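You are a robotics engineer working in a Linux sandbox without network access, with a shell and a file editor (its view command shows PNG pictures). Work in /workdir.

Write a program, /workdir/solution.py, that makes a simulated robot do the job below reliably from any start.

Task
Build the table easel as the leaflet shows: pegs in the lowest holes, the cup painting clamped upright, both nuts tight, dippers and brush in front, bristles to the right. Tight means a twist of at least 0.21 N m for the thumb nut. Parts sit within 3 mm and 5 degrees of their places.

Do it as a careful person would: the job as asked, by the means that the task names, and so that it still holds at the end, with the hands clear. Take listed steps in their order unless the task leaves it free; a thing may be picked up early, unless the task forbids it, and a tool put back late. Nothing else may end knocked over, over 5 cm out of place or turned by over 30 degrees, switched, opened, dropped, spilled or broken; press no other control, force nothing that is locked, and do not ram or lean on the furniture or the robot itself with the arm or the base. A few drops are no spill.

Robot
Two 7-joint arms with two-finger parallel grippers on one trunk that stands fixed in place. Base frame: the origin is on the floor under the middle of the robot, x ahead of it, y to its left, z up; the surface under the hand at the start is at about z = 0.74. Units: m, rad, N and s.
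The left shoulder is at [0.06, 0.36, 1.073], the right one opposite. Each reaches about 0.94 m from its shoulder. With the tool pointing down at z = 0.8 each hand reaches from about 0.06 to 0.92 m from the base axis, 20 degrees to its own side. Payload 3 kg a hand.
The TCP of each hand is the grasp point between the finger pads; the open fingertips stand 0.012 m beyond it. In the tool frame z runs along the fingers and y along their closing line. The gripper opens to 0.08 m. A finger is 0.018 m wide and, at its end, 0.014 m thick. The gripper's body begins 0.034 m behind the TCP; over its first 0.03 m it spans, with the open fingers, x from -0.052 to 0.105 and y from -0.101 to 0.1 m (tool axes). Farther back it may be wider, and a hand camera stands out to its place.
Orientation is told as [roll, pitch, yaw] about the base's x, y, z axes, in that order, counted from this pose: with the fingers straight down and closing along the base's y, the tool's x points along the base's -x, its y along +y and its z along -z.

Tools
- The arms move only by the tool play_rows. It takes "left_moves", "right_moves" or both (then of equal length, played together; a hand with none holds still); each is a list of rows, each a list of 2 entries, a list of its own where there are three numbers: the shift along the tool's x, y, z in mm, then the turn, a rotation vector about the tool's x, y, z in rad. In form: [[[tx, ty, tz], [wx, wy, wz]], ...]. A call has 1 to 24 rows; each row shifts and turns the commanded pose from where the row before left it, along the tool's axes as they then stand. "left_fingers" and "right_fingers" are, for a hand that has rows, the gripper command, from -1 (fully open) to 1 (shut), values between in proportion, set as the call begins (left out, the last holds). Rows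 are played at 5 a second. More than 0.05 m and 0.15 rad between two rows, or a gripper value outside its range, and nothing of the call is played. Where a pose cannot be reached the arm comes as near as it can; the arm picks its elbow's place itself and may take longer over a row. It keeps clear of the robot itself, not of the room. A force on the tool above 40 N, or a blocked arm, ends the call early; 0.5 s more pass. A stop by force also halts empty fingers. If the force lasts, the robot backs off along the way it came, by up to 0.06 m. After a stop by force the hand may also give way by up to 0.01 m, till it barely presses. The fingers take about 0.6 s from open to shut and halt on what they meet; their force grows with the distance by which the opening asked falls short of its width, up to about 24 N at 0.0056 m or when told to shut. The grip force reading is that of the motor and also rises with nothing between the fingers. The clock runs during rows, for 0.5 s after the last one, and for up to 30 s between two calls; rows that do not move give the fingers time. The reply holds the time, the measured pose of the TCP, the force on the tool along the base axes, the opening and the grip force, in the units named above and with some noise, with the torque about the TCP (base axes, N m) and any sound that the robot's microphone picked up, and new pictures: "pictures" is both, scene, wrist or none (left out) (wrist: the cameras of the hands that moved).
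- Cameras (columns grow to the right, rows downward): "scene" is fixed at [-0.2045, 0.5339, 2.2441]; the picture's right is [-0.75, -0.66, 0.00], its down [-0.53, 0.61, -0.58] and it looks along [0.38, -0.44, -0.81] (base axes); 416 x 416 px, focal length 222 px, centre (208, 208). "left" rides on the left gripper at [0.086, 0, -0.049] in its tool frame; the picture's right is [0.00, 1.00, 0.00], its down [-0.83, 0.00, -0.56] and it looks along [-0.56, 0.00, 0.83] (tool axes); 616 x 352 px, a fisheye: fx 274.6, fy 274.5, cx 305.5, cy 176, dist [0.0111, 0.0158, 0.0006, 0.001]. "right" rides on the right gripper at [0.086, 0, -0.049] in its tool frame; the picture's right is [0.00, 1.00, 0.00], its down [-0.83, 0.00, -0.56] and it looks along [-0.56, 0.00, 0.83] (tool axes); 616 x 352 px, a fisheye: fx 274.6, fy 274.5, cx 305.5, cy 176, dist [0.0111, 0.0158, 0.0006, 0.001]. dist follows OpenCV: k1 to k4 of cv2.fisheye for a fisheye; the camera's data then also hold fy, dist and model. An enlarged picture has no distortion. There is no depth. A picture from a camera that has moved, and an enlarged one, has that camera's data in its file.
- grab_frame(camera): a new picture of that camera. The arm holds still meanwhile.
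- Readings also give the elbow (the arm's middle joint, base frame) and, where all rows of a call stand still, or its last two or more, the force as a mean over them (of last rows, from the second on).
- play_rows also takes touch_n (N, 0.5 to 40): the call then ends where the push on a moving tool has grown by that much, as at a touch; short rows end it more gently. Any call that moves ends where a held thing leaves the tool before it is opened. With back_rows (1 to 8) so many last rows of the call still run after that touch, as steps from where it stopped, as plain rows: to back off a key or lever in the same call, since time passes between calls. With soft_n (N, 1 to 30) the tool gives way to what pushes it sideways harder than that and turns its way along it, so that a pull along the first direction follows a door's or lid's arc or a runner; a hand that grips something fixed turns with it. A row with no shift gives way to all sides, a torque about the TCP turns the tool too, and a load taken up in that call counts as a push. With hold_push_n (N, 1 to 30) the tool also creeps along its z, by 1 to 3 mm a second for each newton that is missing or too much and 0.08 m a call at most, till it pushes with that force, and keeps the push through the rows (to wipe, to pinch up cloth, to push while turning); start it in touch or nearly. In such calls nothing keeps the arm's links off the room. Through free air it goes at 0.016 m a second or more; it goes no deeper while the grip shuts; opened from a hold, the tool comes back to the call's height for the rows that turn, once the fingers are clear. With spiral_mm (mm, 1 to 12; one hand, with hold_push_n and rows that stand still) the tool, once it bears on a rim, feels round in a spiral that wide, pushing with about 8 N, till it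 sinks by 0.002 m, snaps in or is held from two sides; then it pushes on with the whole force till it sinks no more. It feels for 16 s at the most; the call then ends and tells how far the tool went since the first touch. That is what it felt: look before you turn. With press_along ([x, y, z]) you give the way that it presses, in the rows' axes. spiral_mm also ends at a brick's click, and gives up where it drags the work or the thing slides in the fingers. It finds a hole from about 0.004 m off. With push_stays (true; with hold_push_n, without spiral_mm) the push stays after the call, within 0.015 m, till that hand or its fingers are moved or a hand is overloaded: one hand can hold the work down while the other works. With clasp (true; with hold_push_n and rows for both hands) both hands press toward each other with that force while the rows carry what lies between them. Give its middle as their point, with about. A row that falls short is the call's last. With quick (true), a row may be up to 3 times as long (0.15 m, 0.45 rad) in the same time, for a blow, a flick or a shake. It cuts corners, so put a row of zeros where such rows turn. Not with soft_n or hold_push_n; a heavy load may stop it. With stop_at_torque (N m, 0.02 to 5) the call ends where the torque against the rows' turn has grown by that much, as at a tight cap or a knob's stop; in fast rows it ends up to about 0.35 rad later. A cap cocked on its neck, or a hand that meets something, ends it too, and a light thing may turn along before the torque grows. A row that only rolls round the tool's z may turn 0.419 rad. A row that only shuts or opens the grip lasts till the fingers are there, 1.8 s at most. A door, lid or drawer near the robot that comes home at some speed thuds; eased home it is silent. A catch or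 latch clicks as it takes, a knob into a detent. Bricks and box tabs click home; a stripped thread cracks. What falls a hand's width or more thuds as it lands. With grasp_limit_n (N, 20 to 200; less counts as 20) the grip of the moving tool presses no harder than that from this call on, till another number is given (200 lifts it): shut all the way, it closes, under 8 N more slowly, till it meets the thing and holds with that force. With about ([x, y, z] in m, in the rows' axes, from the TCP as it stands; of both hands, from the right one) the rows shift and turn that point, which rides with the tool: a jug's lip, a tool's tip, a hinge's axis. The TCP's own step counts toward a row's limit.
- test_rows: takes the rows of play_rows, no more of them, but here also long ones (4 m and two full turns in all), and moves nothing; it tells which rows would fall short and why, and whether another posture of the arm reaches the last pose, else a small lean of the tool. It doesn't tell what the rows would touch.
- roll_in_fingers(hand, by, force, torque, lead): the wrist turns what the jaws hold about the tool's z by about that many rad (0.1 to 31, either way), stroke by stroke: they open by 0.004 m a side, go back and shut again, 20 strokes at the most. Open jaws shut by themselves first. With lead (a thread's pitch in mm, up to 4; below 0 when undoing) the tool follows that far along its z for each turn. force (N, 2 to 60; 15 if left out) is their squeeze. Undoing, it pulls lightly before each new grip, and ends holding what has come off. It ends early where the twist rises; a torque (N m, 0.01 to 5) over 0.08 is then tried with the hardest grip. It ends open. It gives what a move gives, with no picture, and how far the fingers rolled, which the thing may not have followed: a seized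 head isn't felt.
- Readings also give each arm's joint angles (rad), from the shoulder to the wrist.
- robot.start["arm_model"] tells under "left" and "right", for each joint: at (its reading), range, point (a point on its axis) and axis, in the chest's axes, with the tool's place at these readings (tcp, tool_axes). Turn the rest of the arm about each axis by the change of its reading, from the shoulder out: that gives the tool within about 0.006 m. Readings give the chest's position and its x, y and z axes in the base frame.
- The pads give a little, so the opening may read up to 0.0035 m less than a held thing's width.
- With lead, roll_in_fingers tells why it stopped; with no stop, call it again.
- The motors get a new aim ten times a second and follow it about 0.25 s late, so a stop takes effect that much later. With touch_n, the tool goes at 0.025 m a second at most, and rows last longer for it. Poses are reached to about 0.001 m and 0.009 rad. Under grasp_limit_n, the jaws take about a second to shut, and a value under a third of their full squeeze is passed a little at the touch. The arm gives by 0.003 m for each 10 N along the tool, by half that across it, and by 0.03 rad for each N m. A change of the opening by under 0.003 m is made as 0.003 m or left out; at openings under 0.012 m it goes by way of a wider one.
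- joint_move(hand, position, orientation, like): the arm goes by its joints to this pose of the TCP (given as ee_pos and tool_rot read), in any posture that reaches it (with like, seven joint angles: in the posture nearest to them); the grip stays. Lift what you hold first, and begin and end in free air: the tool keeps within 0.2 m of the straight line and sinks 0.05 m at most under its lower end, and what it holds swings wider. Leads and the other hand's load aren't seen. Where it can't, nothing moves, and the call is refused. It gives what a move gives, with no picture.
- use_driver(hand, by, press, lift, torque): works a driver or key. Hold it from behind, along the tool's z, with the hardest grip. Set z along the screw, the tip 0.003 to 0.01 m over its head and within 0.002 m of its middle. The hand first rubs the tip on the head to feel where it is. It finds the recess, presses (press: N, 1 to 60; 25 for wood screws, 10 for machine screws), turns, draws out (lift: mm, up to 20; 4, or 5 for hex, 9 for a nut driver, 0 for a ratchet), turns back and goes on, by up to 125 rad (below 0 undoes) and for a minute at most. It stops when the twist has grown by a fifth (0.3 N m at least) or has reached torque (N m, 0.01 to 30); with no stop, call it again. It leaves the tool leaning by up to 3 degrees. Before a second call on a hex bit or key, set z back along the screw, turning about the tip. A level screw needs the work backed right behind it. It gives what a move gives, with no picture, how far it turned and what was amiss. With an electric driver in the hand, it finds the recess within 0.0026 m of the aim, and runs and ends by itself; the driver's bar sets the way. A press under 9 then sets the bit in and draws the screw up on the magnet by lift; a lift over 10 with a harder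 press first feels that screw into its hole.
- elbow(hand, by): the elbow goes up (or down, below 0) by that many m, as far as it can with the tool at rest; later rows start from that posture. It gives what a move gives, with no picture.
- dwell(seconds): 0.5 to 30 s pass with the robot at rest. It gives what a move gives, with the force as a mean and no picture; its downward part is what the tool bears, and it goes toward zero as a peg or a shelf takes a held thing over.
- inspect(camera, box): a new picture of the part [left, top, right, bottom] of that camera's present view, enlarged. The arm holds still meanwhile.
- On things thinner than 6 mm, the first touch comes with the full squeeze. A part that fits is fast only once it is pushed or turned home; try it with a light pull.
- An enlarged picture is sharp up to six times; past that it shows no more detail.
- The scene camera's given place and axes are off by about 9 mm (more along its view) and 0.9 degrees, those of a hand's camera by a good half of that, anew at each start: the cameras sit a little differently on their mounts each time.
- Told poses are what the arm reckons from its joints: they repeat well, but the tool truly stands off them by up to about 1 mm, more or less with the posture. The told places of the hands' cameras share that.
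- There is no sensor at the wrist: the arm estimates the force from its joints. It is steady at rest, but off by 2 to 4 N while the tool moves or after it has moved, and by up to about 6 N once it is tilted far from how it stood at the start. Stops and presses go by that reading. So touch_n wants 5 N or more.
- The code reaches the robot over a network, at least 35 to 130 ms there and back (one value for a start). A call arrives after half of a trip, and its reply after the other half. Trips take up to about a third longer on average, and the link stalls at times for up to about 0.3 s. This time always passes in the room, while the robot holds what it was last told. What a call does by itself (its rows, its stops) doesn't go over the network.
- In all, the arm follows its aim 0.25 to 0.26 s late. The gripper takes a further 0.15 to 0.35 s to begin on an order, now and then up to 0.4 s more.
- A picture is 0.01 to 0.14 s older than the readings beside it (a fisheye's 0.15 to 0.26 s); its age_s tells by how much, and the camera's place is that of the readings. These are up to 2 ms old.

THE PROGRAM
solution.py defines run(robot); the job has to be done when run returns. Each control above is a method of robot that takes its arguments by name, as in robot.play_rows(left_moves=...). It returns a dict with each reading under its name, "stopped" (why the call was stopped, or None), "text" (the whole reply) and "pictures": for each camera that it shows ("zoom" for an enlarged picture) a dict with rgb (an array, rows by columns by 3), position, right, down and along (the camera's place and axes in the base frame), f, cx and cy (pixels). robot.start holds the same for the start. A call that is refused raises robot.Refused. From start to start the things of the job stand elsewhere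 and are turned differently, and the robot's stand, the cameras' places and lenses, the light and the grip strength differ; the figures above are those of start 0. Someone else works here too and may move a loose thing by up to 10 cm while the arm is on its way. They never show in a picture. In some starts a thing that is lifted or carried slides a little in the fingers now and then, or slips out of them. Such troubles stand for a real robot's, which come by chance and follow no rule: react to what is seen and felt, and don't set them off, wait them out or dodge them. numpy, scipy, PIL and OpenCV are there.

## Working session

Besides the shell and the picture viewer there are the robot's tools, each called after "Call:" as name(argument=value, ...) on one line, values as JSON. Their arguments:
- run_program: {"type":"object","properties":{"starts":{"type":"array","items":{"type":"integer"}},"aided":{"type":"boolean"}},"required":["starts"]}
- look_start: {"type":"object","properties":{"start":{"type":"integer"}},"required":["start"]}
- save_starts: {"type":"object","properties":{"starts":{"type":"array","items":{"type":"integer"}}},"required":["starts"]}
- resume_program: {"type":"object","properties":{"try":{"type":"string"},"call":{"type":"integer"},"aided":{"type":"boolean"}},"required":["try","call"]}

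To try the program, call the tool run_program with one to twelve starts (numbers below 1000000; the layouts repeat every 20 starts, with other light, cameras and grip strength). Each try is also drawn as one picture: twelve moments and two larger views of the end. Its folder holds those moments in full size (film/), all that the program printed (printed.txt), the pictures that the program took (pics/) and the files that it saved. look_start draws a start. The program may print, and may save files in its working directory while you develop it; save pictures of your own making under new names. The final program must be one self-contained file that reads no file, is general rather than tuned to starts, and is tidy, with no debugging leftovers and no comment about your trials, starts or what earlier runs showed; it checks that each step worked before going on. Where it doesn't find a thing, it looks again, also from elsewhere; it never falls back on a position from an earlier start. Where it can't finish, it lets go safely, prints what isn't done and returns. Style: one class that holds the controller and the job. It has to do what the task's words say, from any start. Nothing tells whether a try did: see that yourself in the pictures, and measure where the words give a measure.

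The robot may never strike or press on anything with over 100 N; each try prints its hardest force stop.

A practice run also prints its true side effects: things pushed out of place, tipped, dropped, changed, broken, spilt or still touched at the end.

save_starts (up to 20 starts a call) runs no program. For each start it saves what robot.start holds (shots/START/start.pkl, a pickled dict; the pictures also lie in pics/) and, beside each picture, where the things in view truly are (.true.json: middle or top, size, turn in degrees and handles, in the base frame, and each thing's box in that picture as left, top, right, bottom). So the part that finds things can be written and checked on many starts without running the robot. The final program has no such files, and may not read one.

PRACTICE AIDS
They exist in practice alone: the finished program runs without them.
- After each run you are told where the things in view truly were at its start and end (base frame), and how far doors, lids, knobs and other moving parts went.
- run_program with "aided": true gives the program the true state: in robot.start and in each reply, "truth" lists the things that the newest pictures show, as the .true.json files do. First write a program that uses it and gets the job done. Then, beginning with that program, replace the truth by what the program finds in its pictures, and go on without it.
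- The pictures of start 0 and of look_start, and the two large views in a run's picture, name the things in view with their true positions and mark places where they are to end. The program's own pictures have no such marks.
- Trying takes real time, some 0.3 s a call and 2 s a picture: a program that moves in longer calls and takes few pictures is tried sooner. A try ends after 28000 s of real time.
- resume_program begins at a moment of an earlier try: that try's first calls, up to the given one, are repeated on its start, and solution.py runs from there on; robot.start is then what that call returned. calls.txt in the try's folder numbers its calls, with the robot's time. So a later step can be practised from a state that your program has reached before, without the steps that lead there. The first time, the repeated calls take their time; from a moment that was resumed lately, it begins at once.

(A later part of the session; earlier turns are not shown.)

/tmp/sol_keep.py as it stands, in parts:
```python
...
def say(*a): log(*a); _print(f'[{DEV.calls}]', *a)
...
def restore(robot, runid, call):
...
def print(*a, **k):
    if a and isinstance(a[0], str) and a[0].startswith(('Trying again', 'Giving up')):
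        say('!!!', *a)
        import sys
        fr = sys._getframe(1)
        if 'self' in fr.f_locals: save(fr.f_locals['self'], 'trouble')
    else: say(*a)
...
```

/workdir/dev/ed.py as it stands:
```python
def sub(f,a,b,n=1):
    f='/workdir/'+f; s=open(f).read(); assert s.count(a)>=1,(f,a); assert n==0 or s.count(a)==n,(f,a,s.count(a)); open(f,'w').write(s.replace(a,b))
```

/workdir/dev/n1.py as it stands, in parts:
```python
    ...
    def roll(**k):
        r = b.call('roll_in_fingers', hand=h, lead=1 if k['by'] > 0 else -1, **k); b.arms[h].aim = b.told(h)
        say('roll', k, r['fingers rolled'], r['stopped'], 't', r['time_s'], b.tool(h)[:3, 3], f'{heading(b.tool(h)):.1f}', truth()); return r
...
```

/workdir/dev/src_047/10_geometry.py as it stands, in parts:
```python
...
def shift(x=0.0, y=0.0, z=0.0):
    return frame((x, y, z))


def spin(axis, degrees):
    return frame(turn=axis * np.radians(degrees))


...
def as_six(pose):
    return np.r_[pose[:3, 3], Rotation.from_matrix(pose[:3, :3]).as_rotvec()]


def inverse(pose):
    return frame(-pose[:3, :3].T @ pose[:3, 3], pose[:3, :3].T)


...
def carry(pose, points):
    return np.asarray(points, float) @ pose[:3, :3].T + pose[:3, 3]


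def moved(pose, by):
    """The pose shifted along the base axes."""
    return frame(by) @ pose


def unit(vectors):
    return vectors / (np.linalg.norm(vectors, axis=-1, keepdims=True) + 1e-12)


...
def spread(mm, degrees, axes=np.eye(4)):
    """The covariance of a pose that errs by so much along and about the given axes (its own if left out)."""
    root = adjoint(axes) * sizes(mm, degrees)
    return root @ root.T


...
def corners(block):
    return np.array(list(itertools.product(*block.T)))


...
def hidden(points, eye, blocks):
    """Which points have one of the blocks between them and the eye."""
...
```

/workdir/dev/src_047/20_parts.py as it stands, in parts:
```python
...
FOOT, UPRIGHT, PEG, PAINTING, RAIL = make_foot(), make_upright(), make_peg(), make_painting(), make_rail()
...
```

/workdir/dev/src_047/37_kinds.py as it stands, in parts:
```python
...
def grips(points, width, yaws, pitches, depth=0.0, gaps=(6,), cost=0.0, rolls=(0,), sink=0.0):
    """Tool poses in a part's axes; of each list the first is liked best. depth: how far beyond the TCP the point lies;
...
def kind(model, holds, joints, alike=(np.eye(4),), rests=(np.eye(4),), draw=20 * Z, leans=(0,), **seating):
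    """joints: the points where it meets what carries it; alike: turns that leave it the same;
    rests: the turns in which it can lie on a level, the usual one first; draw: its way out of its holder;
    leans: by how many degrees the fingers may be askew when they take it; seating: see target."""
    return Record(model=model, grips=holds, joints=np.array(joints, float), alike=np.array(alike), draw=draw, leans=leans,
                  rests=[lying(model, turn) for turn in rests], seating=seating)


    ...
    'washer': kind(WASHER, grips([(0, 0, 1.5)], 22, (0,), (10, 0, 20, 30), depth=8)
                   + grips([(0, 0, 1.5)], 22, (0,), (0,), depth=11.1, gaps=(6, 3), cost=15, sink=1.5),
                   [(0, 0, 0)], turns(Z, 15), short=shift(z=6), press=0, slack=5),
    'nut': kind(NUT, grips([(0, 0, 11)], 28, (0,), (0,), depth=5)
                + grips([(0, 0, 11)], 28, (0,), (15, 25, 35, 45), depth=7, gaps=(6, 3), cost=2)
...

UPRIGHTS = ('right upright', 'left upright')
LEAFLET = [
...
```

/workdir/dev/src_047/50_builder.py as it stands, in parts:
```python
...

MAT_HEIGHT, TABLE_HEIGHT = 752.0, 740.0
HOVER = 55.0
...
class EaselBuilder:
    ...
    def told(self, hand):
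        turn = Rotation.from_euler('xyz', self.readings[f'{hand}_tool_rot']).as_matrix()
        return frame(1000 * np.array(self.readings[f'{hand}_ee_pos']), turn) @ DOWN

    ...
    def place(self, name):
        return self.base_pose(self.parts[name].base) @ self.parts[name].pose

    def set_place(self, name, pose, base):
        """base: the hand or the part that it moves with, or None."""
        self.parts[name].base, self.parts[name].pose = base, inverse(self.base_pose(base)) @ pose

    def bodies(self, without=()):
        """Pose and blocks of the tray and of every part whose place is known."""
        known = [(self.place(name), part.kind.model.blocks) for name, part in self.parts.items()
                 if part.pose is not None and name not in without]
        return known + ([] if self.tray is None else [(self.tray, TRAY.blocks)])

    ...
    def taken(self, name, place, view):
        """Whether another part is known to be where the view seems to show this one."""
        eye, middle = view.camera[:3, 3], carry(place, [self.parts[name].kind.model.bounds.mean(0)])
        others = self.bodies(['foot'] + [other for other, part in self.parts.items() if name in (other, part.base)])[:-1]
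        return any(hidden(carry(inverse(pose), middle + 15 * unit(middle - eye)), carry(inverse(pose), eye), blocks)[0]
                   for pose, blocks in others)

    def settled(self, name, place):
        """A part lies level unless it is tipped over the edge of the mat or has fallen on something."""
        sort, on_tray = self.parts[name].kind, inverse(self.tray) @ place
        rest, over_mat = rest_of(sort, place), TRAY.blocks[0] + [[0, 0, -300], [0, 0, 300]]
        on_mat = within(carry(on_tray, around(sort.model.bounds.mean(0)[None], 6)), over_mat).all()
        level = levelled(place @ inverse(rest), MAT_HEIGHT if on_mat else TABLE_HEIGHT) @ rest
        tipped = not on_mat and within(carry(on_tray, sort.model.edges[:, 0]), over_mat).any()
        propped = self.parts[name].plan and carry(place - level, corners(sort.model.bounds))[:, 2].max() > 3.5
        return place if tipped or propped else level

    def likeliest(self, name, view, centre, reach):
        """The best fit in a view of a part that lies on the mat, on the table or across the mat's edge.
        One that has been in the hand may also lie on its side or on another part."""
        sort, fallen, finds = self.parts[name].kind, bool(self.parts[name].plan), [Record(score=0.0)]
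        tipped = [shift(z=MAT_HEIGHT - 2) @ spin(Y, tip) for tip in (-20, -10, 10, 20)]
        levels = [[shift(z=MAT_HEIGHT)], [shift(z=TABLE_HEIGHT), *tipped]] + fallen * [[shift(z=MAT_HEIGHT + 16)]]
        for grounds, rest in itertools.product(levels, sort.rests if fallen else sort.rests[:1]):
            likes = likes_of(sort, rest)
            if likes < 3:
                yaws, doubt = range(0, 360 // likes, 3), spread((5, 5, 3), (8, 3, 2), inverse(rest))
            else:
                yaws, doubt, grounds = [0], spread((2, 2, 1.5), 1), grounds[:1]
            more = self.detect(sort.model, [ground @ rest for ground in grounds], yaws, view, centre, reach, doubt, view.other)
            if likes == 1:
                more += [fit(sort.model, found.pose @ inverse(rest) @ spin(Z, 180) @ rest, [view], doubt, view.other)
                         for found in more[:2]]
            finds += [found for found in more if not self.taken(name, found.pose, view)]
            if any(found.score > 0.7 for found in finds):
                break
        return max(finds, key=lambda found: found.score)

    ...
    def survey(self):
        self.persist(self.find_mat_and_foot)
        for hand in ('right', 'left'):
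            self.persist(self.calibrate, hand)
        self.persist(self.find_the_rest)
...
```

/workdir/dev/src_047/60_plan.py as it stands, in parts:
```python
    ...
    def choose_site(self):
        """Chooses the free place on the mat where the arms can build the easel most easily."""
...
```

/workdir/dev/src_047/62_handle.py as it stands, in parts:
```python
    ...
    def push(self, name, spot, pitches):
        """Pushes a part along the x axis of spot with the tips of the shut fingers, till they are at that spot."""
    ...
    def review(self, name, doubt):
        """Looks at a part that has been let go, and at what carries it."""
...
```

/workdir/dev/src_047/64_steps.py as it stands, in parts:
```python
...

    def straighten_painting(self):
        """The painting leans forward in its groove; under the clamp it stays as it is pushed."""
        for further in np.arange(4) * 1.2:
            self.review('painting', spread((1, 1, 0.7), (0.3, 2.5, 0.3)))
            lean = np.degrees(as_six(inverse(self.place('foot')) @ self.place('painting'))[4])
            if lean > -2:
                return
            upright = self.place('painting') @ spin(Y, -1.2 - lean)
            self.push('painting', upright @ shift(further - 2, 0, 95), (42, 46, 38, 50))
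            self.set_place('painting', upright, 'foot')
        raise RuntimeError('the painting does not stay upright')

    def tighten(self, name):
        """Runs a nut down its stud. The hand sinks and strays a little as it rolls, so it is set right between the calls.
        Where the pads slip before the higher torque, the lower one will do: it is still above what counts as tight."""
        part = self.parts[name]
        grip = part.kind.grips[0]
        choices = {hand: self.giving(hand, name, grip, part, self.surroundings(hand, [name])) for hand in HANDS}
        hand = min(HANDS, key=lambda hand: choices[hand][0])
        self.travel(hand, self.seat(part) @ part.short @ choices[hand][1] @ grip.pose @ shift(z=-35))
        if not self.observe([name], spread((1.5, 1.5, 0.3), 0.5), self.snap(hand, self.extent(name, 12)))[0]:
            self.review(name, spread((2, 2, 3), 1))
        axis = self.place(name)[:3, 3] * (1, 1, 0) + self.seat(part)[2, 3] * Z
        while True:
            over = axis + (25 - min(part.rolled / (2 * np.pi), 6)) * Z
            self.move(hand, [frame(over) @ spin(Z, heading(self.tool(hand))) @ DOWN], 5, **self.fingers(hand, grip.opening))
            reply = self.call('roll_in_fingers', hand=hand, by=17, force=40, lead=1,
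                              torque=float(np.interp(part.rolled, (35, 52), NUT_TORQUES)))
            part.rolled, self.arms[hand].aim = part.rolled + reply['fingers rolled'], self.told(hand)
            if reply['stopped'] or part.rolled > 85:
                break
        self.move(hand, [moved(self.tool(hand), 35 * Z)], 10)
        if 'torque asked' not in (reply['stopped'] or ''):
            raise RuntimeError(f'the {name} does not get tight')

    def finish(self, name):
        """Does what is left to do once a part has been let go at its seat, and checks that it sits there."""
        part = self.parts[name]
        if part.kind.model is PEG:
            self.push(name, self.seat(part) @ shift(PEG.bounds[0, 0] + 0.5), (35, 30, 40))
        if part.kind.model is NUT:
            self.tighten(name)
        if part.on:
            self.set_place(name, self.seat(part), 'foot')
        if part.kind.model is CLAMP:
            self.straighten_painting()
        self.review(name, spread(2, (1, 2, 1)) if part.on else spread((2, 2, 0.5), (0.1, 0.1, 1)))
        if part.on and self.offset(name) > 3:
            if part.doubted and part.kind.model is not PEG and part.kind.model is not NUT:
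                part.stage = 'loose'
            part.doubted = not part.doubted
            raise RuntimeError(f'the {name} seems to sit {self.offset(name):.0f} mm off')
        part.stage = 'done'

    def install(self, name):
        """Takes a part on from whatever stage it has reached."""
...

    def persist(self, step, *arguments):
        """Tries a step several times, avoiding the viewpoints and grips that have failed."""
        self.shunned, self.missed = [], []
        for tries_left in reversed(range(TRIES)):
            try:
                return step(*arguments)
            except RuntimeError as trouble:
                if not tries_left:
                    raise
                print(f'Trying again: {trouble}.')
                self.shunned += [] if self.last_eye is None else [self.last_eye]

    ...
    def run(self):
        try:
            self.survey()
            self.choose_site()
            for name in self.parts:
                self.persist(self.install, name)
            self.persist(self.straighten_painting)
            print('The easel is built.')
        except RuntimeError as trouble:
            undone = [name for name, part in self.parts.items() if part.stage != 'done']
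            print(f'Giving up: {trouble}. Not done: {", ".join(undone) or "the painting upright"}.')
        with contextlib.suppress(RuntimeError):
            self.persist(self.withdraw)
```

```bash
cd /workdir; python3 - <<'P'
exec(open('/workdir/dev/ed.py').read())
f='src/64_steps.py'
sub(f,'''    def tighten(self, name):
        """Runs a nut down its stud. The hand sinks and strays a little as it rolls, so it is set right between the calls.
        Where the pads slip before the higher torque, the lower one will do: it is still above what counts as tight."""
''','''    def roll(self, name, squeeze, most):
        """Runs a nut down its stud, by about so many rad in all, and tells whether it got tight.
        The hand sinks and strays a little as it rolls, so it is set right between the calls.
        Where the pads slip before the higher torque, the lower one will do: it is still above what counts as tight."""
''')
sub(f,"by=17, force=40, lead=1","by=17, force=squeeze, lead=1")
sub(f,"part.rolled > 85:","part.rolled > most:")
sub(f,'''        if 'torque asked' not in (reply['stopped'] or ''):
            raise RuntimeError(f'the {name} does not get tight')
''','''        return 'torque asked' in (reply['stopped'] or '')

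    def tighten(self, name):
        """This takes a hard squeeze, which jolts the easel; so it waits till both washers are under their nuts."""
        self.install(name)
        if not self.roll(name, 40, 85):
            raise RuntimeError(f'the {name} does not get tight')
''')
sub(f,"            self.tighten(name)\n","            self.roll(name, 15, 30)\n")
sub(f,'''        part = self.parts[name]
        while part.stage != 'done':
            lost =''','''        part = self.parts[name]
        while part.stage != 'done' or part.lost:
            lost =''')
sub(f,'''    def persist(self, step, *arguments):''','''    def reinstall(self, name):
        """Looks once more at a part that is only laid on, and puts it back if it has come off."""
        if self.parts[name].stage == 'done':
            self.parts[name].stage = 'set'
        self.install(name)

    def steps(self):
        """The job in its order: what each step is for, its method and the part that it is about."""
        for name in self.parts:
            if name == NUTS[-1]:
                yield 'the check of the left washer', self.reinstall, 'left washer'
            yield f'the {name}', self.install, name
            if name == NUTS[-1]:
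                yield from ((f'the tightening of the {nut}', self.tighten, nut) for nut in NUTS)
        yield 'the check of the painting', self.straighten, 'painting'

    def persist(self, step, *arguments):''')
sub(f,'''        try:
            self.survey()
            self.choose_site()
            for name in self.parts:
                self.persist(self.install, name)
            self.persist(self.straighten_painting)
            print('The easel is built.')
        except RuntimeError as trouble:
            undone = [name for name, part in self.parts.items() if part.stage != 'done']
            print(f'Giving up: {trouble}. Not done: {", ".join(undone) or "the painting upright"}.')
''','''        to_do = list(self.steps())
        try:
            self.survey()
            self.choose_site()
            while to_do:
                self.persist(*to_do[0][1:])
                del to_do[0]
            print('The easel is built.')
        except RuntimeError as trouble:
            print(f'Giving up: {trouble}. Not done: {", ".join(item[0] for item in to_do)}.')
''')
sub(f,'''    def straighten_painting(self):
        """The painting leans forward in its groove; under the clamp it stays as it is pushed."""
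        for further in np.arange(4) * 1.2:
            self.review('painting', spread((1, 1, 0.7), (0.3, 2.5, 0.3)))
            lean = np.degrees(as_six(inverse(self.place('foot')) @ self.place('painting'))[4])
            if lean > -2:
                return
            upright = self.place('painting') @ spin(Y, -1.2 - lean)
            self.push('painting', upright @ shift(further - 2, 0, 95), (42, 46, 38, 50))
            self.set_place('painting', upright, 'foot')
        raise RuntimeError('the painting does not stay upright')
''','''    def straighten(self, name):
        """The painting leans forward in its groove; under the clamp it stays as it is pushed."""
        for further in np.arange(4) * 1.2:
            self.review(name, spread((1, 1, 0.7), (0.3, 2.5, 0.3)))
            lean = np.degrees(as_six(inverse(self.place('foot')) @ self.place(name))[4])
            if lean > -2:
                return
            upright = self.place(name) @ spin(Y, -1.2 - lean)
            self.push(name, upright @ shift(further - 2, 0, 95), (42, 46, 38, 50))
            self.set_place(name, upright, 'foot')
        raise RuntimeError(f'the {name} does not stay upright')
''')
sub(f,"self.straighten_painting()","self.straighten('painting')")
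sub('src/37_kinds.py',"UPRIGHTS = ('right upright', 'left upright')","UPRIGHTS, NUTS = ('right upright', 'left upright'), ('right nut', 'left nut')")
sub('src/37_kinds.py','''gaps=(6, 3), cost=15, sink=1.5),
''','''gaps=(6, 3), cost=15, sink=1.5)
                   + grips([(5, 0, 2.8)], 22, (0,), (15,), depth=12.2, gaps=(6, 3), cost=20, sink=1.5),
''')
f='src/50_builder.py'
sub(f,"MAT_HEIGHT, TABLE_HEIGHT = 752.0, 740.0","TABLE_HEIGHT, MAT_HEIGHT, FOOT_HEIGHT = 740.0, 752.0, 770.0")
sub(f,"[[shift(z=MAT_HEIGHT + 16)]]","[[shift(z=FOOT_HEIGHT)]]")
sub(f,'''        """Whether another part is known to be where the view seems to show this one."""
        eye, middle = view.camera[:3, 3], carry(place, [self.parts[name].kind.model.bounds.mean(0)])
        others = self.bodies(['foot'] + [other for other, part in self.parts.items() if name in (other, part.base)])[:-1]
        return any(hidden(carry(inverse(pose), middle + 15 * unit(middle - eye)), carry(inverse(pose), eye), blocks)[0]
                   for pose, blocks in others)
''','''        """Whether another part is known to be where the view seems to show this one; the foot may lie right behind it."""
        eye, middle = view.camera[:3, 3], carry(place, [self.parts[name].kind.model.bounds.mean(0)])
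        others = self.bodies([other for other, part in self.parts.items() if name in (other, part.base)])[:-1]
        return any(hidden(carry(inverse(pose), middle + (0 if blocks is FOOT.blocks else 15) * unit(middle - eye)),
                          carry(inverse(pose), eye), blocks)[0] for pose, blocks in others)
''')
sub(f,'''        """A part lies level unless it is tipped over the edge of the mat or has fallen on something."""''','''        """A part lies level unless it is tipped over the edge of the mat or has fallen against something."""''')
sub(f,'''        propped = self.parts[name].plan and carry(place - level, corners(sort.model.bounds))[:, 2].max() > 3.5
        return place if tipped or propped else level
''','''        heights = MAT_HEIGHT + carry(place - level, corners(sort.model.bounds))[:, 2]
        if self.parts[name].plan and heights.max() > MAT_HEIGHT + 3.5:
            return moved(level, (FOOT_HEIGHT - MAT_HEIGHT) * Z) if np.abs(heights - FOOT_HEIGHT).max() < 3.5 else place
        return place if tipped else level
''')
P
cat > dev/n3.py <<'P'
def run(robot):
    b = restore(robot, '047_start169', 387)
    for k, a in b.arms.items(): a.aim = b.told(k)
    todo = list(b.steps()); i = [t[0] for t in todo].index('the check of the left washer')
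    for t in todo[i:i + 4]: say('STEP', t[0]); b.persist(*t[1:])
P
dev/build.sh n3.py; grep -n "straighten_painting" dev/*.py | grep -v sol_
```

```text
(no output)
```

Call:
resume_program(try="047_start169", call=387)

```text
start 169: the program ran to its end; ended at 1160 s after 105 calls; force stops 0; side effects: none; picture: runs/052_start169/film.png
truly, at the start (base frame, m): easel foot middle [0.699, 0.11, 0.771], turned 0.0 degrees; easel upright middle [0.868, 0.475, 0.877], turned -90.0 degrees; ledge peg middle [0.794, -0.085, 0.768], turned -90.0 degrees; thick washer middle [0.794, -0.215, 0.763], turned -90.0 degrees; small steel dipper middle [0.709, -0.215, 0.767], turned -90.0 degrees; easel upright middle [0.868, 0.375, 0.877], turned -90.0 degrees; ledge peg middle [0.794, -0.145, 0.768], turned -90.0 degrees; thick washer middle [0.794, -0.275, 0.763], turned -90.0 degrees; small steel dipper middle [0.709, -0.275, 0.767], turned -90.0 degrees; dark easel ledge middle [0.627, 0.386, 0.763], turned 80.0 degrees; small cup painting middle [0.879, -0.185, 0.817], turned -90.0 degrees; easel clamp bar middle [0.73, 0.41, 0.761], turned -90.0 degrees; easel head rail middle [0.801, 0.41, 0.758], turned -90.0 degrees; black study brush middle [0.629, -0.176, 0.768], turned -90.0 degrees; thumb nut middle [0.709, -0.085, 0.76], turned -90.0 degrees; thumb nut middle [0.728, -0.164, 0.76], turned -14.0 degrees
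truly, at the end (base frame, m): easel foot middle [0.666, 0.106, 0.771], turned -59.0 degrees; easel upright middle [0.644, 0.21, 0.877], turned 121.0 degrees; thick washer middle [0.747, 0.038, 0.984], turned -90.0 degrees; small steel dipper middle [0.661, -0.166, 0.767], turned -90.0 degrees; easel upright middle [0.747, 0.038, 0.877], turned -59.0 degrees; thick washer middle [0.644, 0.209, 0.984], turned -115.0 degrees; small steel dipper middle [0.709, -0.275, 0.767], turned -90.0 degrees; dark easel ledge middle [0.686, 0.119, 0.818], turned -59.0 degrees; small cup painting middle [0.677, 0.114, 0.876], turned -59.0 degrees; easel clamp bar middle [0.688, 0.119, 0.943], turned -59.0 degrees; easel head rail middle [0.695, 0.123, 0.977], turned -59.0 degrees; black study brush middle [0.629, -0.176, 0.768], turned -90.0 degrees; thumb nut middle [0.644, 0.209, 0.994], turned -131.0 degrees; thumb nut middle [0.746, 0.038, 0.994], turned -40.0 degrees; easel work board middle [0.754, 0.115, 0.76], turned -90.0 degrees
[387] STEP the check of the left washer
[393] !!! Trying again: the left washer is not where it was put.
[444] STEP the left nut
[480] STEP the tightening of the right nut
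[486] STEP the tightening of the left nut
```

```bash
cd /workdir; cat dev/build.sh; wc -l src/*.py; cat src/50_builder.py src/64_steps.py
```

```text
#!/bin/bash
# build.sh            -> clean final file;  build.sh X.py -> with dev tail and X.py
cd /workdir
python3 - "$@" <<'P'
import glob,sys
parts={f:open(f).read() for f in sorted(glob.glob('src/*.py'))}
more=''.join(v for f,v in parts.items() if f.startswith('src/6'))
s=''.join(v for f,v in parts.items() if not f.startswith('src/6')).replace('#MORE#\n',more)
import re
s=re.sub(r'\n+(# -{60,} )',r'\n\n\n\1',s)
if len(sys.argv)>1: s+=open('dev/tail.py').read()+open('dev/'+sys.argv[1]).read()
open('solution.py','w').write(s); compile(s,'solution.py','exec')
P
  172 src/10_geometry.py
   83 src/20_parts.py
  134 src/30_vision.py
   47 src/31_search.py
  134 src/35_arm.py
  130 src/37_kinds.py
  522 src/50_builder.py
  171 src/60_plan.py
  186 src/62_handle.py
  129 src/64_steps.py
 1708 total


# ---------------------------------------------------------------- the job

TABLE_HEIGHT, MAT_HEIGHT, FOOT_HEIGHT = 740.0, 752.0, 770.0
HOVER = 55.0
NUT_TORQUES = (0.28, 0.23)
TRIES = 8
PECKS = [(0, 0), (1.3, 0), (-1.3, 0), (0, 1.3), (0, -1.3)]
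CAMERA_DOUBT, MODEL_DOUBT = spread(0.8, 0.2), spread(0.1, 0.05)
STILL = [[0, 0, 0], [0, 0, 0]]


class EaselBuilder:
    """Finds the kit with the hand cameras and builds the easel in the leaflet's order.
    Whatever goes wrong in a step is raised as RuntimeError, and the step is tried afresh."""

    def __init__(self, robot):
        self.robot = robot
        self.readings = dict(robot.start)
        self.arms = {hand: self.describe_arm(hand) for hand in HANDS}
        self.parts = {item.name: Record(**vars(item), pose=None, base=None, stage='loose', lost=False, plan=None,
                                        taken_from=None, doubted=False, rolled=0.0) for item in LEAFLET}
        self.tray = None
        self.last_eye, self.shunned, self.missed = None, [], []

    def describe_arm(self, hand):
        model, picture = self.readings['arm_model'][hand], self.readings['pictures'][hand]
        sense = -np.sign(np.dot(model['axis'][6], model['tool_axes'][2]))
        points = 1000 * np.add(model['point'], self.readings['chest position'])
        shoulder = points[1]
        return Record(points=points, axes=unit(np.array(model['axis'])), joints=np.array(model['at']), sense=sense,
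                      first=self.told(hand), shoulder=shoulder, middle=sense * np.degrees(np.mean(model['range'][6])),
                      lens=inverse(self.told(hand)) @ self.told_camera(picture), picture=picture,
                      park=frame(shoulder * (1, 1.12, 1) + (350, 0, 50)) @ DOWN,
                      aim=self.told(hand), lens_error=np.eye(4), tilt=np.eye(3), held=None)

    # ------------------------------------------------------------ readings and plain moves

    def call(self, control, **arguments):
        try:
            reply = getattr(self.robot, control)(**arguments)
        except self.robot.Refused as refusal:
            raise RuntimeError(f'{control} was refused: {refusal}') from refusal
        self.readings.update(reply)
        for hand, arm in self.arms.items():
            if arm.held:
                self.check_grip(hand)
        return reply

    def told(self, hand):
        turn = Rotation.from_euler('xyz', self.readings[f'{hand}_tool_rot']).as_matrix()
        return frame(1000 * np.array(self.readings[f'{hand}_ee_pos']), turn) @ DOWN

    @staticmethod
    def told_camera(picture):
        axes = Rotation.from_matrix(np.c_[picture['right'], picture['down'], picture['along']])
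        return frame(1000 * np.array(picture['position']), axes.as_matrix())

    def tool(self, hand):
        told = self.told(hand)
        return frame(told[:3, 3], self.arms[hand].tilt @ told[:3, :3])

    def opening(self, hand):
        return 1000 * self.readings[f'{hand}_width']

    def force(self, hand):
        return np.array(self.readings[f'{hand}_contact_force'])

    def play(self, hand, legs, **options):
        """Moves through legs of (pose, longest step); tells why it was stopped, or None."""
        arm = self.arms[hand]
        legs = [(frame(pose[:3, 3], arm.tilt.T @ pose[:3, :3]), stride) for pose, stride in legs]
        rows = rows_through(arm.aim, legs)
        for first in range(0, len(rows), 24):
            stopped = self.call('play_rows', **{f'{hand}_moves': rows[first:first + 24]}, **options)['stopped']
            if stopped:
                arm.aim = self.told(hand)
                return stopped
        arm.aim = legs[-1][0]
        return None

    def move(self, hand, poses, stride=45.0, **options):
        """A move on which nothing should be met."""
        self.arrive(hand, poses[-1], self.play(hand, [(pose, stride) for pose in (*poses, poses[-1])], **options))

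    def slide(self, hand, legs, **options):
        """Like play, but by legs of (shift from where the tool truly stands, longest step)."""
        arm = self.arms[hand]
        start = frame(arm.aim[:3, 3], arm.tilt @ arm.aim[:3, :3])
        return self.play(hand, [(moved(start, by), stride) for by, stride in legs], **options)

    def arrive(self, hand, goal, stopped):
        short = np.linalg.norm((self.tool(hand) - goal)[:3, 3])
        if stopped or short > 1.5:
            self.arms[hand].aim = self.told(hand)
        if stopped or short > 6:
            raise RuntimeError(f'the {hand} hand did not get there ({stopped or "it fell short"})')

    @staticmethod
    def fingers(hand, opening):
        return {f'{hand}_fingers': float(np.clip(1 - 2 * opening / OPEN, -1, 1))}

    def set_fingers(self, hand, opening):
        self.call('play_rows', **{f'{hand}_moves': [STILL]}, **self.fingers(hand, opening))

    # ------------------------------------------------------------ where things are

    def base_pose(self, base):
        return np.eye(4) if base is None else self.tool(base) if base in HANDS else self.place(base)

    def place(self, name):
        return self.base_pose(self.parts[name].base) @ self.parts[name].pose

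    def set_place(self, name, pose, base):
        """base: the hand or the part that it moves with, or None."""
        self.parts[name].base, self.parts[name].pose = base, inverse(self.base_pose(base)) @ pose

    def bodies(self, without=()):
        """Pose and blocks of the tray and of every part whose place is known."""
        known = [(self.place(name), part.kind.model.blocks) for name, part in self.parts.items()
                 if part.pose is not None and name not in without]
        return known + ([] if self.tray is None else [(self.tray, TRAY.blocks)])

    def hand_bodies(self, hand):
        tool = self.tool(hand)
        return [(tool, HAND_BLOCKS), (tool, finger_blocks(self.opening(hand))), (tool @ CAMERA_MOUNT, 1.3 * CAMERA_BLOCKS)]

    def obstacles(self, without=()):
        room = (shift(900, -300, MAT_HEIGHT) if self.tray is None else self.tray, ROOM_BLOCKS)
        return np.vstack([solids(*body)[0] for body in [room, *self.bodies(without)]])

    def arm_room(self, hand, tool=None, margin=20):
        """The room that an arm takes with its tool at a pose; if none is given, once it has made way."""
        arm = self.arms[hand]
        tools = (tool if tool is not None else self.tool(hand) if arm.held else arm.park)[None]
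        return np.vstack([arm_solids(arm, tools, margin)[0], solids(tools, finger_blocks(self.opening(hand)), margin / 2)[0]])

    def surroundings(self, hand, names):
        """What a hand has to keep clear of while it works on these parts."""
        return np.vstack([self.obstacles(names), self.arm_room(OTHER[hand])])

    # ------------------------------------------------------------ finding a way

    def free_room(self, hand, tools, fixed):
        """The least gap of the arm, its fingers and its load at each of the tool poses."""
        arm = self.arms[hand]
        moving = [arm_solids(arm, tools), solids(tools, finger_blocks(self.opening(hand) if arm.held else OPEN))]
        if arm.held:
            part = self.parts[arm.held]
            moving.append(solids(tools @ part.pose, part.kind.model.blocks))
        return clearance(np.hstack(moving), fixed)

    def ways(self, hand, goal):
        """Poses to pass, and chains of their numbers from the tool (0) to the goal (1), the shortest first.
        A chain's first and last legs are straight, the others go by the joints."""
        arm, poses, chains = self.arms[hand], [self.tool(hand), goal], [(0, 0, 1, 1)]
        for height in range(820, 1400, 50):
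            first = len(poses)
            poses += [moved(pose, max(height - pose[2, 3], 0) * Z + pull * unit((arm.shoulder - pose[:3, 3]) * (1, 1, 0)))
                      for pose in (poses[0], goal) for pull in (0, 70, 160)]
            poses.append(moved(arm.park, (height - arm.park[2, 3]) * Z))
            for up, down in itertools.product((0, first, first + 1, first + 2), (1, first + 3, first + 4, first + 5)):
                chains += [(0, up, down, 1), (0, up, first + 6, down, 1)]
        poses = np.array(poses)
        return poses, sorted(set(chains), key=lambda chain: 25 * len(set(chain)) + np.linalg.norm(
            np.diff(poses[list(chain), :3, 3], axis=0), axis=1).sum())

    def route(self, hand, goal):
        """The poses and joint angles of the shortest free chain to the goal, or None."""
        arm, other = self.arms[hand], OTHER[hand]
        fixed = np.vstack([self.obstacles([arm.held]), self.arm_room(other, self.tool(other))])
        poses, chains = self.ways(hand, goal)
        joints, room = joints_for(arm, poses), self.free_room(hand, poses, fixed)
        most_strain = max(1.05, strain(arm, poses[:2]).max() + 0.05)
        usable = (strain(arm, poses) < most_strain) & ((room > 10) | (np.arange(len(poses)) < 2))

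        @functools.cache
        def spare(start, end, straight):
            """The least room on a leg; near the ends of the way it need be no more than there."""
            if straight:
                tools = glide(poses[start], poses[end], 12)
            else:
                tools = forward(arm, glide(joints[start], joints[end], 0.03))[0]
                if tools[:, 2, 3].min() < min(poses[[start, end], 2, 3]) - 30:
                    return 0.0
            if strain(arm, tools).max() > most_strain:
                return 0.0
            from_ends = np.linalg.norm(tools[:, None, :3, 3] - poses[:2, :3, 3], axis=2)
            gaps = self.free_room(hand, tools, fixed)
            return np.where(gaps < (room[:2] - 1 + from_ends / 8).min(1), gaps, np.maximum(gaps, 25)).min()

        for wanted, chain in itertools.product((25, 10), chains):
            if usable[list(chain)].all() and all(spare(*leg, k in (0, len(chain) - 2)) >= wanted
                                                 for k, leg in enumerate(zip(chain, chain[1:])) if leg[0] != leg[1]):
                return poses[list(chain)], joints[list(chain)]
        return None

    def follow(self, hand, poses, joints):
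        arm = self.arms[hand]
        if not np.allclose(poses[0], poses[1]):
            self.move(hand, [poses[1]], 30)
        for pose, angles in zip(poses[2:-1], joints[2:-1]):
            turn = Rotation.from_matrix(arm.tilt.T @ (pose @ DOWN)[:3, :3]).as_euler('xyz')
            reply = self.call('joint_move', hand=hand, position=list(pose[:3, 3] / 1000), orientation=list(turn),
                              like=list(angles))
            arm.aim = self.told(hand)
            self.arrive(hand, pose, reply['stopped'])
        if not np.allclose(poses[-2], poses[-1]):
            self.move(hand, [poses[-1]], 30)

    def travel(self, hand, goal):
        """Goes to a pose through free air; the other hand makes way if it has to."""
        other = OTHER[hand]
        near = self.free_room(hand, goal[None], self.arm_room(other, self.tool(other)))[0] < 10
        way = None if near and not self.arms[other].held else self.route(hand, goal)
        if way is None and not self.arms[other].held and not self.parked(other):
            aside = self.route(other, self.arms[other].park)
            if aside:
                self.follow(other, *aside)
            way = self.route(hand, goal)
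        if way is None:
            raise RuntimeError(f'no free way for the {hand} hand')
        self.follow(hand, *way)
        if not self.arms[hand].held and self.opening(hand) < OPEN - 4:
            self.set_fingers(hand, OPEN)

    def parked(self, hand):
        return np.linalg.norm((self.tool(hand) - self.arms[hand].park)[:3, 3]) < 20

    # ------------------------------------------------------------ looking

    def view_of(self, hand, picture):
        arm, tool = self.arms[hand], self.tool(hand)
        mount = inverse(self.told(hand)) @ self.told_camera(picture)
        image = cv2.GaussianBlur(np.sqrt(np.asarray(picture['rgb'], np.float32) / 255), (0, 0), 0.7)
        return Record(by=hand, image=image, camera=tool @ mount @ arm.lens_error, f=picture['f'], dist=picture.get('dist'),
                      centre=np.array([picture['cx'], picture['cy']]) - 0.5, grain=0.015,
                      hand=(tool, finger_blocks(self.opening(hand)) + [[-2], [2]]),
                      other=self.hand_bodies(OTHER[hand]))

    def snap(self, hand, points=None):
        """A picture; given points, one that is enlarged round them."""
        if points is not None:
            whole = self.view_of(hand, self.arms[hand].picture)
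            lens = self.tool(hand) @ self.arms[hand].lens @ self.arms[hand].lens_error
            pixels, size = project(whole, carry(inverse(lens), points)), np.array(whole.image.shape[1::-1])
            low, high = np.clip([pixels.min(0), pixels.max(0)], 0, size)
            half = np.minimum(np.maximum((high - low) / 2 + 8, 50), size / 2)
            if half.max() < 220:
                middle = np.clip((low + high) / 2, half, size - half)
                reply = self.call('inspect', camera=hand, box=[int(edge) for edge in (*(middle - half), *(middle + half))])
                return coarser(self.view_of(hand, reply['pictures']['zoom']), points.mean(0))
        return self.view_of(hand, self.call('grab_frame', camera=hand)['pictures'][hand])

    def sees(self, hand, points):
        arm = self.arms[hand]
        whole = self.view_of(hand, arm.picture)
        return in_picture(whole, project(whole, carry(inverse(self.tool(hand) @ arm.lens), points))).all()

    def viewpoints(self, hand, points, distances, elevations, without=(), room=20):
        """Reachable, free tool poses whose camera is aimed at the points, and the share of them that each sees."""
        arm, middle = self.arms[hand], points.mean(0)
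        tools = np.array([frame(middle) @ spin(Z, yaw) @ spin(Y, elevation) @ frame(turn=np.c_[Y, Z, X])
                          @ shift(z=-distance) @ inverse(arm.lens)
                          for yaw, elevation, distance in itertools.product(range(0, 360, 15), elevations, distances)])
        tools = tools[strain(arm, tools) < 0.8]
        tools = tools[self.free_room(hand, tools, self.surroundings(hand, [arm.held])) >= room]
< truncated lines 294-404 >
...T)
        for name, part in self.parts.items():
            if part.holder is not None:
                self.set_place(name, self.tray @ part.holder, None)

    def taken(self, name, place, view):
        """Whether another part is known to be where the view seems to show this one; the foot may lie right behind it."""
        eye, middle = view.camera[:3, 3], carry(place, [self.parts[name].kind.model.bounds.mean(0)])
        others = self.bodies([other for other, part in self.parts.items() if name in (other, part.base)])[:-1]
        return any(hidden(carry(inverse(pose), middle + (0 if blocks is FOOT.blocks else 15) * unit(middle - eye)),
                          carry(inverse(pose), eye), blocks)[0] for pose, blocks in others)

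    def settled(self, name, place):
        """A part lies level unless it is tipped over the edge of the mat or has fallen against something."""
        sort, on_tray = self.parts[name].kind, inverse(self.tray) @ place
        rest, over_mat = rest_of(sort, place), TRAY.blocks[0] + [[0, 0, -300], [0, 0, 300]]
        on_mat = within(carry(on_tray, around(sort.model.bounds.mean(0)[None], 6)), over_mat).all()
        level = levelled(place @ inverse(rest), MAT_HEIGHT if on_mat else TABLE_HEIGHT) @ rest
        tipped = not on_mat and within(carry(on_tray, sort.model.edges[:, 0]), over_mat).any()
        heights = MAT_HEIGHT + carry(place - level, corners(sort.model.bounds))[:, 2]
        if self.parts[name].plan and heights.max() > MAT_HEIGHT + 3.5:
            return moved(level, (FOOT_HEIGHT - MAT_HEIGHT) * Z) if np.abs(heights - FOOT_HEIGHT).max() < 3.5 else place
        return place if tipped else level

    def likeliest(self, name, view, centre, reach):
        """The best fit in a view of a part that lies on the mat, on the table or across the mat's edge.
        One that has been in the hand may also lie on its side or on another part."""
        sort, fallen, finds = self.parts[name].kind, bool(self.parts[name].plan), [Record(score=0.0)]
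        tipped = [shift(z=MAT_HEIGHT - 2) @ spin(Y, tip) for tip in (-20, -10, 10, 20)]
        levels = [[shift(z=MAT_HEIGHT)], [shift(z=TABLE_HEIGHT), *tipped]] + fallen * [[shift(z=FOOT_HEIGHT)]]
        for grounds, rest in itertools.product(levels, sort.rests if fallen else sort.rests[:1]):
            likes = likes_of(sort, rest)
            if likes < 3:
                yaws, doubt = range(0, 360 // likes, 3), spread((5, 5, 3), (8, 3, 2), inverse(rest))
            else:
                yaws, doubt, grounds = [0], spread((2, 2, 1.5), 1), grounds[:1]
            more = self.detect(sort.model, [ground @ rest for ground in grounds], yaws, view, centre, reach, doubt, view.other)
            if likes == 1:
                more += [fit(sort.model, found.pose @ inverse(rest) @ spin(Z, 180) @ rest, [view], doubt, view.other)
                         for found in more[:2]]
            finds += [found for found in more if not self.taken(name, found.pose, view)]
            if any(found.score > 0.7 for found in finds):
                break
        return max(finds, key=lambda found: found.score)

    def find_loose(self, name, view, centre, reach):
        """Searches a view for a part; a doubtful find gets a closer look."""
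        part, found = self.parts[name], self.likeliest(name, view, centre, reach)
        if 0.42 < found.score < 0.66:
            points = carry(found.pose, corners(part.kind.model.bounds))
            view = self.look(points, (240, 320), (50, 65), [name], 30)
            found = self.likeliest(name, view, points.mean(0), 30)
        if found.score > 0.55:
            self.set_place(name, self.settled(name, found.pose), None)
        return found.score > 0.55

    def confirm(self, name):
        """A part that has been in the hand may lie anyhow, and the one view that found it tells little about its depth.
        Looks at it from more sides, and tells whether it is seen from there."""
        if not self.parts[name].plan:
            return True
        model, place, views, seen = self.parts[name].kind.model, self.place(name), [], 0
        ray = np.r_[unit(carry(inverse(place), self.last_eye) - model.bounds.mean(0)), 0, 0, 0]
        doubt, points = spread(1.5, 3, frame(model.bounds.mean(0))) + 8 ** 2 * np.outer(ray, ray), self.extent(name)
        for _ in range(3):
            views.append(self.look(points, (240, 320), (30, 45, 60), [name], 30, self.gap_doubt([name], doubt, points), views))
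            names, doubt = self.observe([name], doubt, views[-1])
            seen += len(names)
        self.set_place(name, self.settled(name, self.place(name)), None)
        return seen > 1

    def scan(self, name, start):
        """Searches the table for a part, patch by patch, beginning round a point."""
        patches = [carry(self.tray, (x, y, 0)) for x in (-270, -90) for y in range(-120, 800, 210)]
        start = np.r_[start[:2], MAT_HEIGHT]
        radius, views = 120 + np.abs(self.parts[name].kind.model.bounds[:, :2]).max(), []
        for centre in [start, start, *sorted(patches, key=lambda patch: np.linalg.norm(patch - start))]:
            area = centre + corners(box(-radius, radius, -radius, radius, 0, 0))
            with contextlib.suppress(RuntimeError):
                views.append(self.look(area, (380,), (65, 75), self.parts, unlike=views[-1:]))
                if self.find_loose(name, views[-1], centre, 130) and self.confirm(name):
                    return
        raise RuntimeError(f'the {name} was not found')

    def find_at(self, name, guess, doubt):
        """Looks whether a part is about where it is guessed to be."""
        model = self.parts[name].kind.model
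        view = self.look(carry(guess, corners(model.bounds)), (260, 340), (30, 45, 60), [name], 35)
        found = fit(model, guess, [view], doubt, view.other + self.bodies([name]))
        if found.score > 0.58:
            self.set_place(name, found.pose, None)
        return found.score > 0.58 and self.confirm(name)

    def seek(self, name):
        """Finds a part again: at its seat or in its holder if it was last known near them, or else on the table."""
        part, last = self.parts[name], self.place(name)
        holder = None if part.holder is None else self.tray @ part.holder

        def there(place, doubt):
            return np.linalg.norm((last - place)[:2, 3]) < 40 and self.find_at(name, place, doubt)

        seated = part.on and part.plan and there(self.seat(part), spread(5, 3))
        if not (seated or holder is not None and there(holder, spread((4, 9, 3), 4))
                or name == 'foot' and there(last, spread((12, 12, 1), (0.3, 0.3, 5)))):
            self.scan(name, last[:3, 3])
        if seated:
            self.set_place(name, self.place(name), 'foot')
        if name != 'foot':
            part.stage = 'set' if seated and self.offset(name) < 3 + np.linalg.norm(part.short[:3, 3]) else 'loose'
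        part.lost = False

    def find_all(self, names, view, reach):
        for name in names:
            centre = carry(self.tray, (*self.parts[name].loose, 0))
            if not self.find_loose(name, view, centre, reach):
                self.scan(name, centre)

    def find_mat_and_foot(self):
        for aside in ((0, 0, 0), (-80, 0, 30), (0, -100, 30), (0, 100, 30)):
            self.move('right', [moved(self.arms['right'].first, aside)])
            if self.find_tray(self.snap('right')):
                return self.find_all(['foot'], self.snap('left'), (200, 260))
        raise RuntimeError('the mat was not found')

    def find_the_rest(self):
        small = self.look(carry(self.tray, corners(box(-285, 35, -130, 150, 0, 0))), (380,), (55, 65), self.parts)
        if not self.find_tray(small):
            raise RuntimeError('the mat was not found again')
        view = self.snap(small.by, carry(self.tray, corners(box(-230, -110, -130, 150, 0, 30))))
        self.find_all(('right nut', 'left nut', 'right dipper', 'left dipper'), view, 110)
        view = self.look(carry(self.tray, corners(box(-360, -40, 430, 800, 0, 0))), (380,), (65, 75), self.parts)
        self.find_all(('ledge', 'clamp', 'rail'), view, 160)
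        self.set_tray(fit(TRAY, self.tray, [small, view], spread((2, 2, 0.5), (0.05, 0.05, 0.5))).pose)

    def survey(self):
        self.persist(self.find_mat_and_foot)
        for hand in ('right', 'left'):
            self.persist(self.calibrate, hand)
        self.persist(self.find_the_rest)
#MORE#


def run(robot):
    EaselBuilder(robot).run()

    # ------------------------------------------------------------ the steps of the leaflet

    def straighten(self, name):
        """The painting leans forward in its groove; under the clamp it stays as it is pushed."""
        for further in np.arange(4) * 1.2:
            self.review(name, spread((1, 1, 0.7), (0.3, 2.5, 0.3)))
            lean = np.degrees(as_six(inverse(self.place('foot')) @ self.place(name))[4])
            if lean > -2:
                return
            upright = self.place(name) @ spin(Y, -1.2 - lean)
            self.push(name, upright @ shift(further - 2, 0, 95), (42, 46, 38, 50))
            self.set_place(name, upright, 'foot')
        raise RuntimeError(f'the {name} does not stay upright')

    def roll(self, name, squeeze, most):
        """Runs a nut down its stud, by about so many rad in all, and tells whether it got tight.
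        The hand sinks and strays a little as it rolls, so it is set right between the calls.
        Where the pads slip before the higher torque, the lower one will do: it is still above what counts as tight."""
        part = self.parts[name]
        grip = part.kind.grips[0]
        choices = {hand: self.giving(hand, name, grip, part, self.surroundings(hand, [name])) for hand in HANDS}
        hand = min(HANDS, key=lambda hand: choices[hand][0])
        self.travel(hand, self.seat(part) @ part.short @ choices[hand][1] @ grip.pose @ shift(z=-35))
        if not self.observe([name], spread((1.5, 1.5, 0.3), 0.5), self.snap(hand, self.extent(name, 12)))[0]:
            self.review(name, spread((2, 2, 3), 1))
        axis = self.place(name)[:3, 3] * (1, 1, 0) + self.seat(part)[2, 3] * Z
        while True:
            over = axis + (25 - min(part.rolled / (2 * np.pi), 6)) * Z
            self.move(hand, [frame(over) @ spin(Z, heading(self.tool(hand))) @ DOWN], 5, **self.fingers(hand, grip.opening))
            reply = self.call('roll_in_fingers', hand=hand, by=17, force=squeeze, lead=1,
                              torque=float(np.interp(part.rolled, (35, 52), NUT_TORQUES)))
            part.rolled, self.arms[hand].aim = part.rolled + reply['fingers rolled'], self.told(hand)
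            if reply['stopped'] or part.rolled > most:
                break
        self.move(hand, [moved(self.tool(hand), 35 * Z)], 10)
        return 'torque asked' in (reply['stopped'] or '')

    def tighten(self, name):
        """This takes a hard squeeze, which jolts the easel; so it waits till both washers are under their nuts."""
        self.install(name)
        if not self.roll(name, 40, 85):
            raise RuntimeError(f'the {name} does not get tight')

    def finish(self, name):
        """Does what is left to do once a part has been let go at its seat, and checks that it sits there."""
        part = self.parts[name]
        if part.kind.model is PEG:
            self.push(name, self.seat(part) @ shift(PEG.bounds[0, 0] + 0.5), (35, 30, 40))
        if part.kind.model is NUT:
            self.roll(name, 15, 30)
        if part.on:
            self.set_place(name, self.seat(part), 'foot')
        if part.kind.model is CLAMP:
            self.straighten('painting')
        self.review(name, spread(2, (1, 2, 1)) if part.on else spread((2, 2, 0.5), (0.1, 0.1, 1)))
        if part.on and self.offset(name) > 3:
            if part.doubted and part.kind.model is not PEG and part.kind.model is not NUT:
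                part.stage = 'loose'
            part.doubted = not part.doubted
            raise RuntimeError(f'the {name} seems to sit {self.offset(name):.0f} mm off')
        part.stage = 'done'

    def install(self, name):
        """Takes a part on from whatever stage it has reached."""
        part = self.parts[name]
        while part.stage != 'done' or part.lost:
            lost = [other for other in self.parts if self.parts[other].lost]
            held = [self.parts[arm.held].plan for arm in self.arms.values() if arm.held]
            if lost:
                self.seek(lost[0])
            elif held and held[0].attempts < 3:
                self.put(held[0])
            elif held:
                self.put_back(held[0])
            elif part.stage == 'loose':
                self.take(self.plan(name, part) or self.detour(name))
            else:
                self.finish(name)

    def reinstall(self, name):
        """Looks once more at a part that is only laid on, and puts it back if it has come off."""
        if self.parts[name].stage == 'done':
            self.parts[name].stage = 'set'
        self.install(name)

    def steps(self):
        """The job in its order: what each step is for, its method and the part that it is about."""
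        for name in self.parts:
            if name == NUTS[-1]:
                yield 'the check of the left washer', self.reinstall, 'left washer'
            yield f'the {name}', self.install, name
            if name == NUTS[-1]:
                yield from ((f'the tightening of the {nut}', self.tighten, nut) for nut in NUTS)
        yield 'the check of the painting', self.straighten, 'painting'

    def persist(self, step, *arguments):
        """Tries a step several times, avoiding the viewpoints and grips that have failed."""
        self.shunned, self.missed = [], []
        for tries_left in reversed(range(TRIES)):
            try:
                return step(*arguments)
            except RuntimeError as trouble:
                if not tries_left:
                    raise
                print(f'Trying again: {trouble}.')
                self.shunned += [] if self.last_eye is None else [self.last_eye]

    def withdraw(self):
        """Sets down what is still held and takes the hands away from the work."""
        for arm in self.arms.values():
            if arm.held:
                self.put_back(self.parts[arm.held].plan)
        for hand, arm in self.arms.items():
            self.travel(hand, arm.park)

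    def run(self):
        to_do = list(self.steps())
        try:
            self.survey()
            self.choose_site()
            while to_do:
                self.persist(*to_do[0][1:])
                del to_do[0]
            print('The easel is built.')
        except RuntimeError as trouble:
            print(f'Giving up: {trouble}. Not done: {", ".join(item[0] for item in to_do)}.')
        with contextlib.suppress(RuntimeError):
            self.persist(self.withdraw)
```

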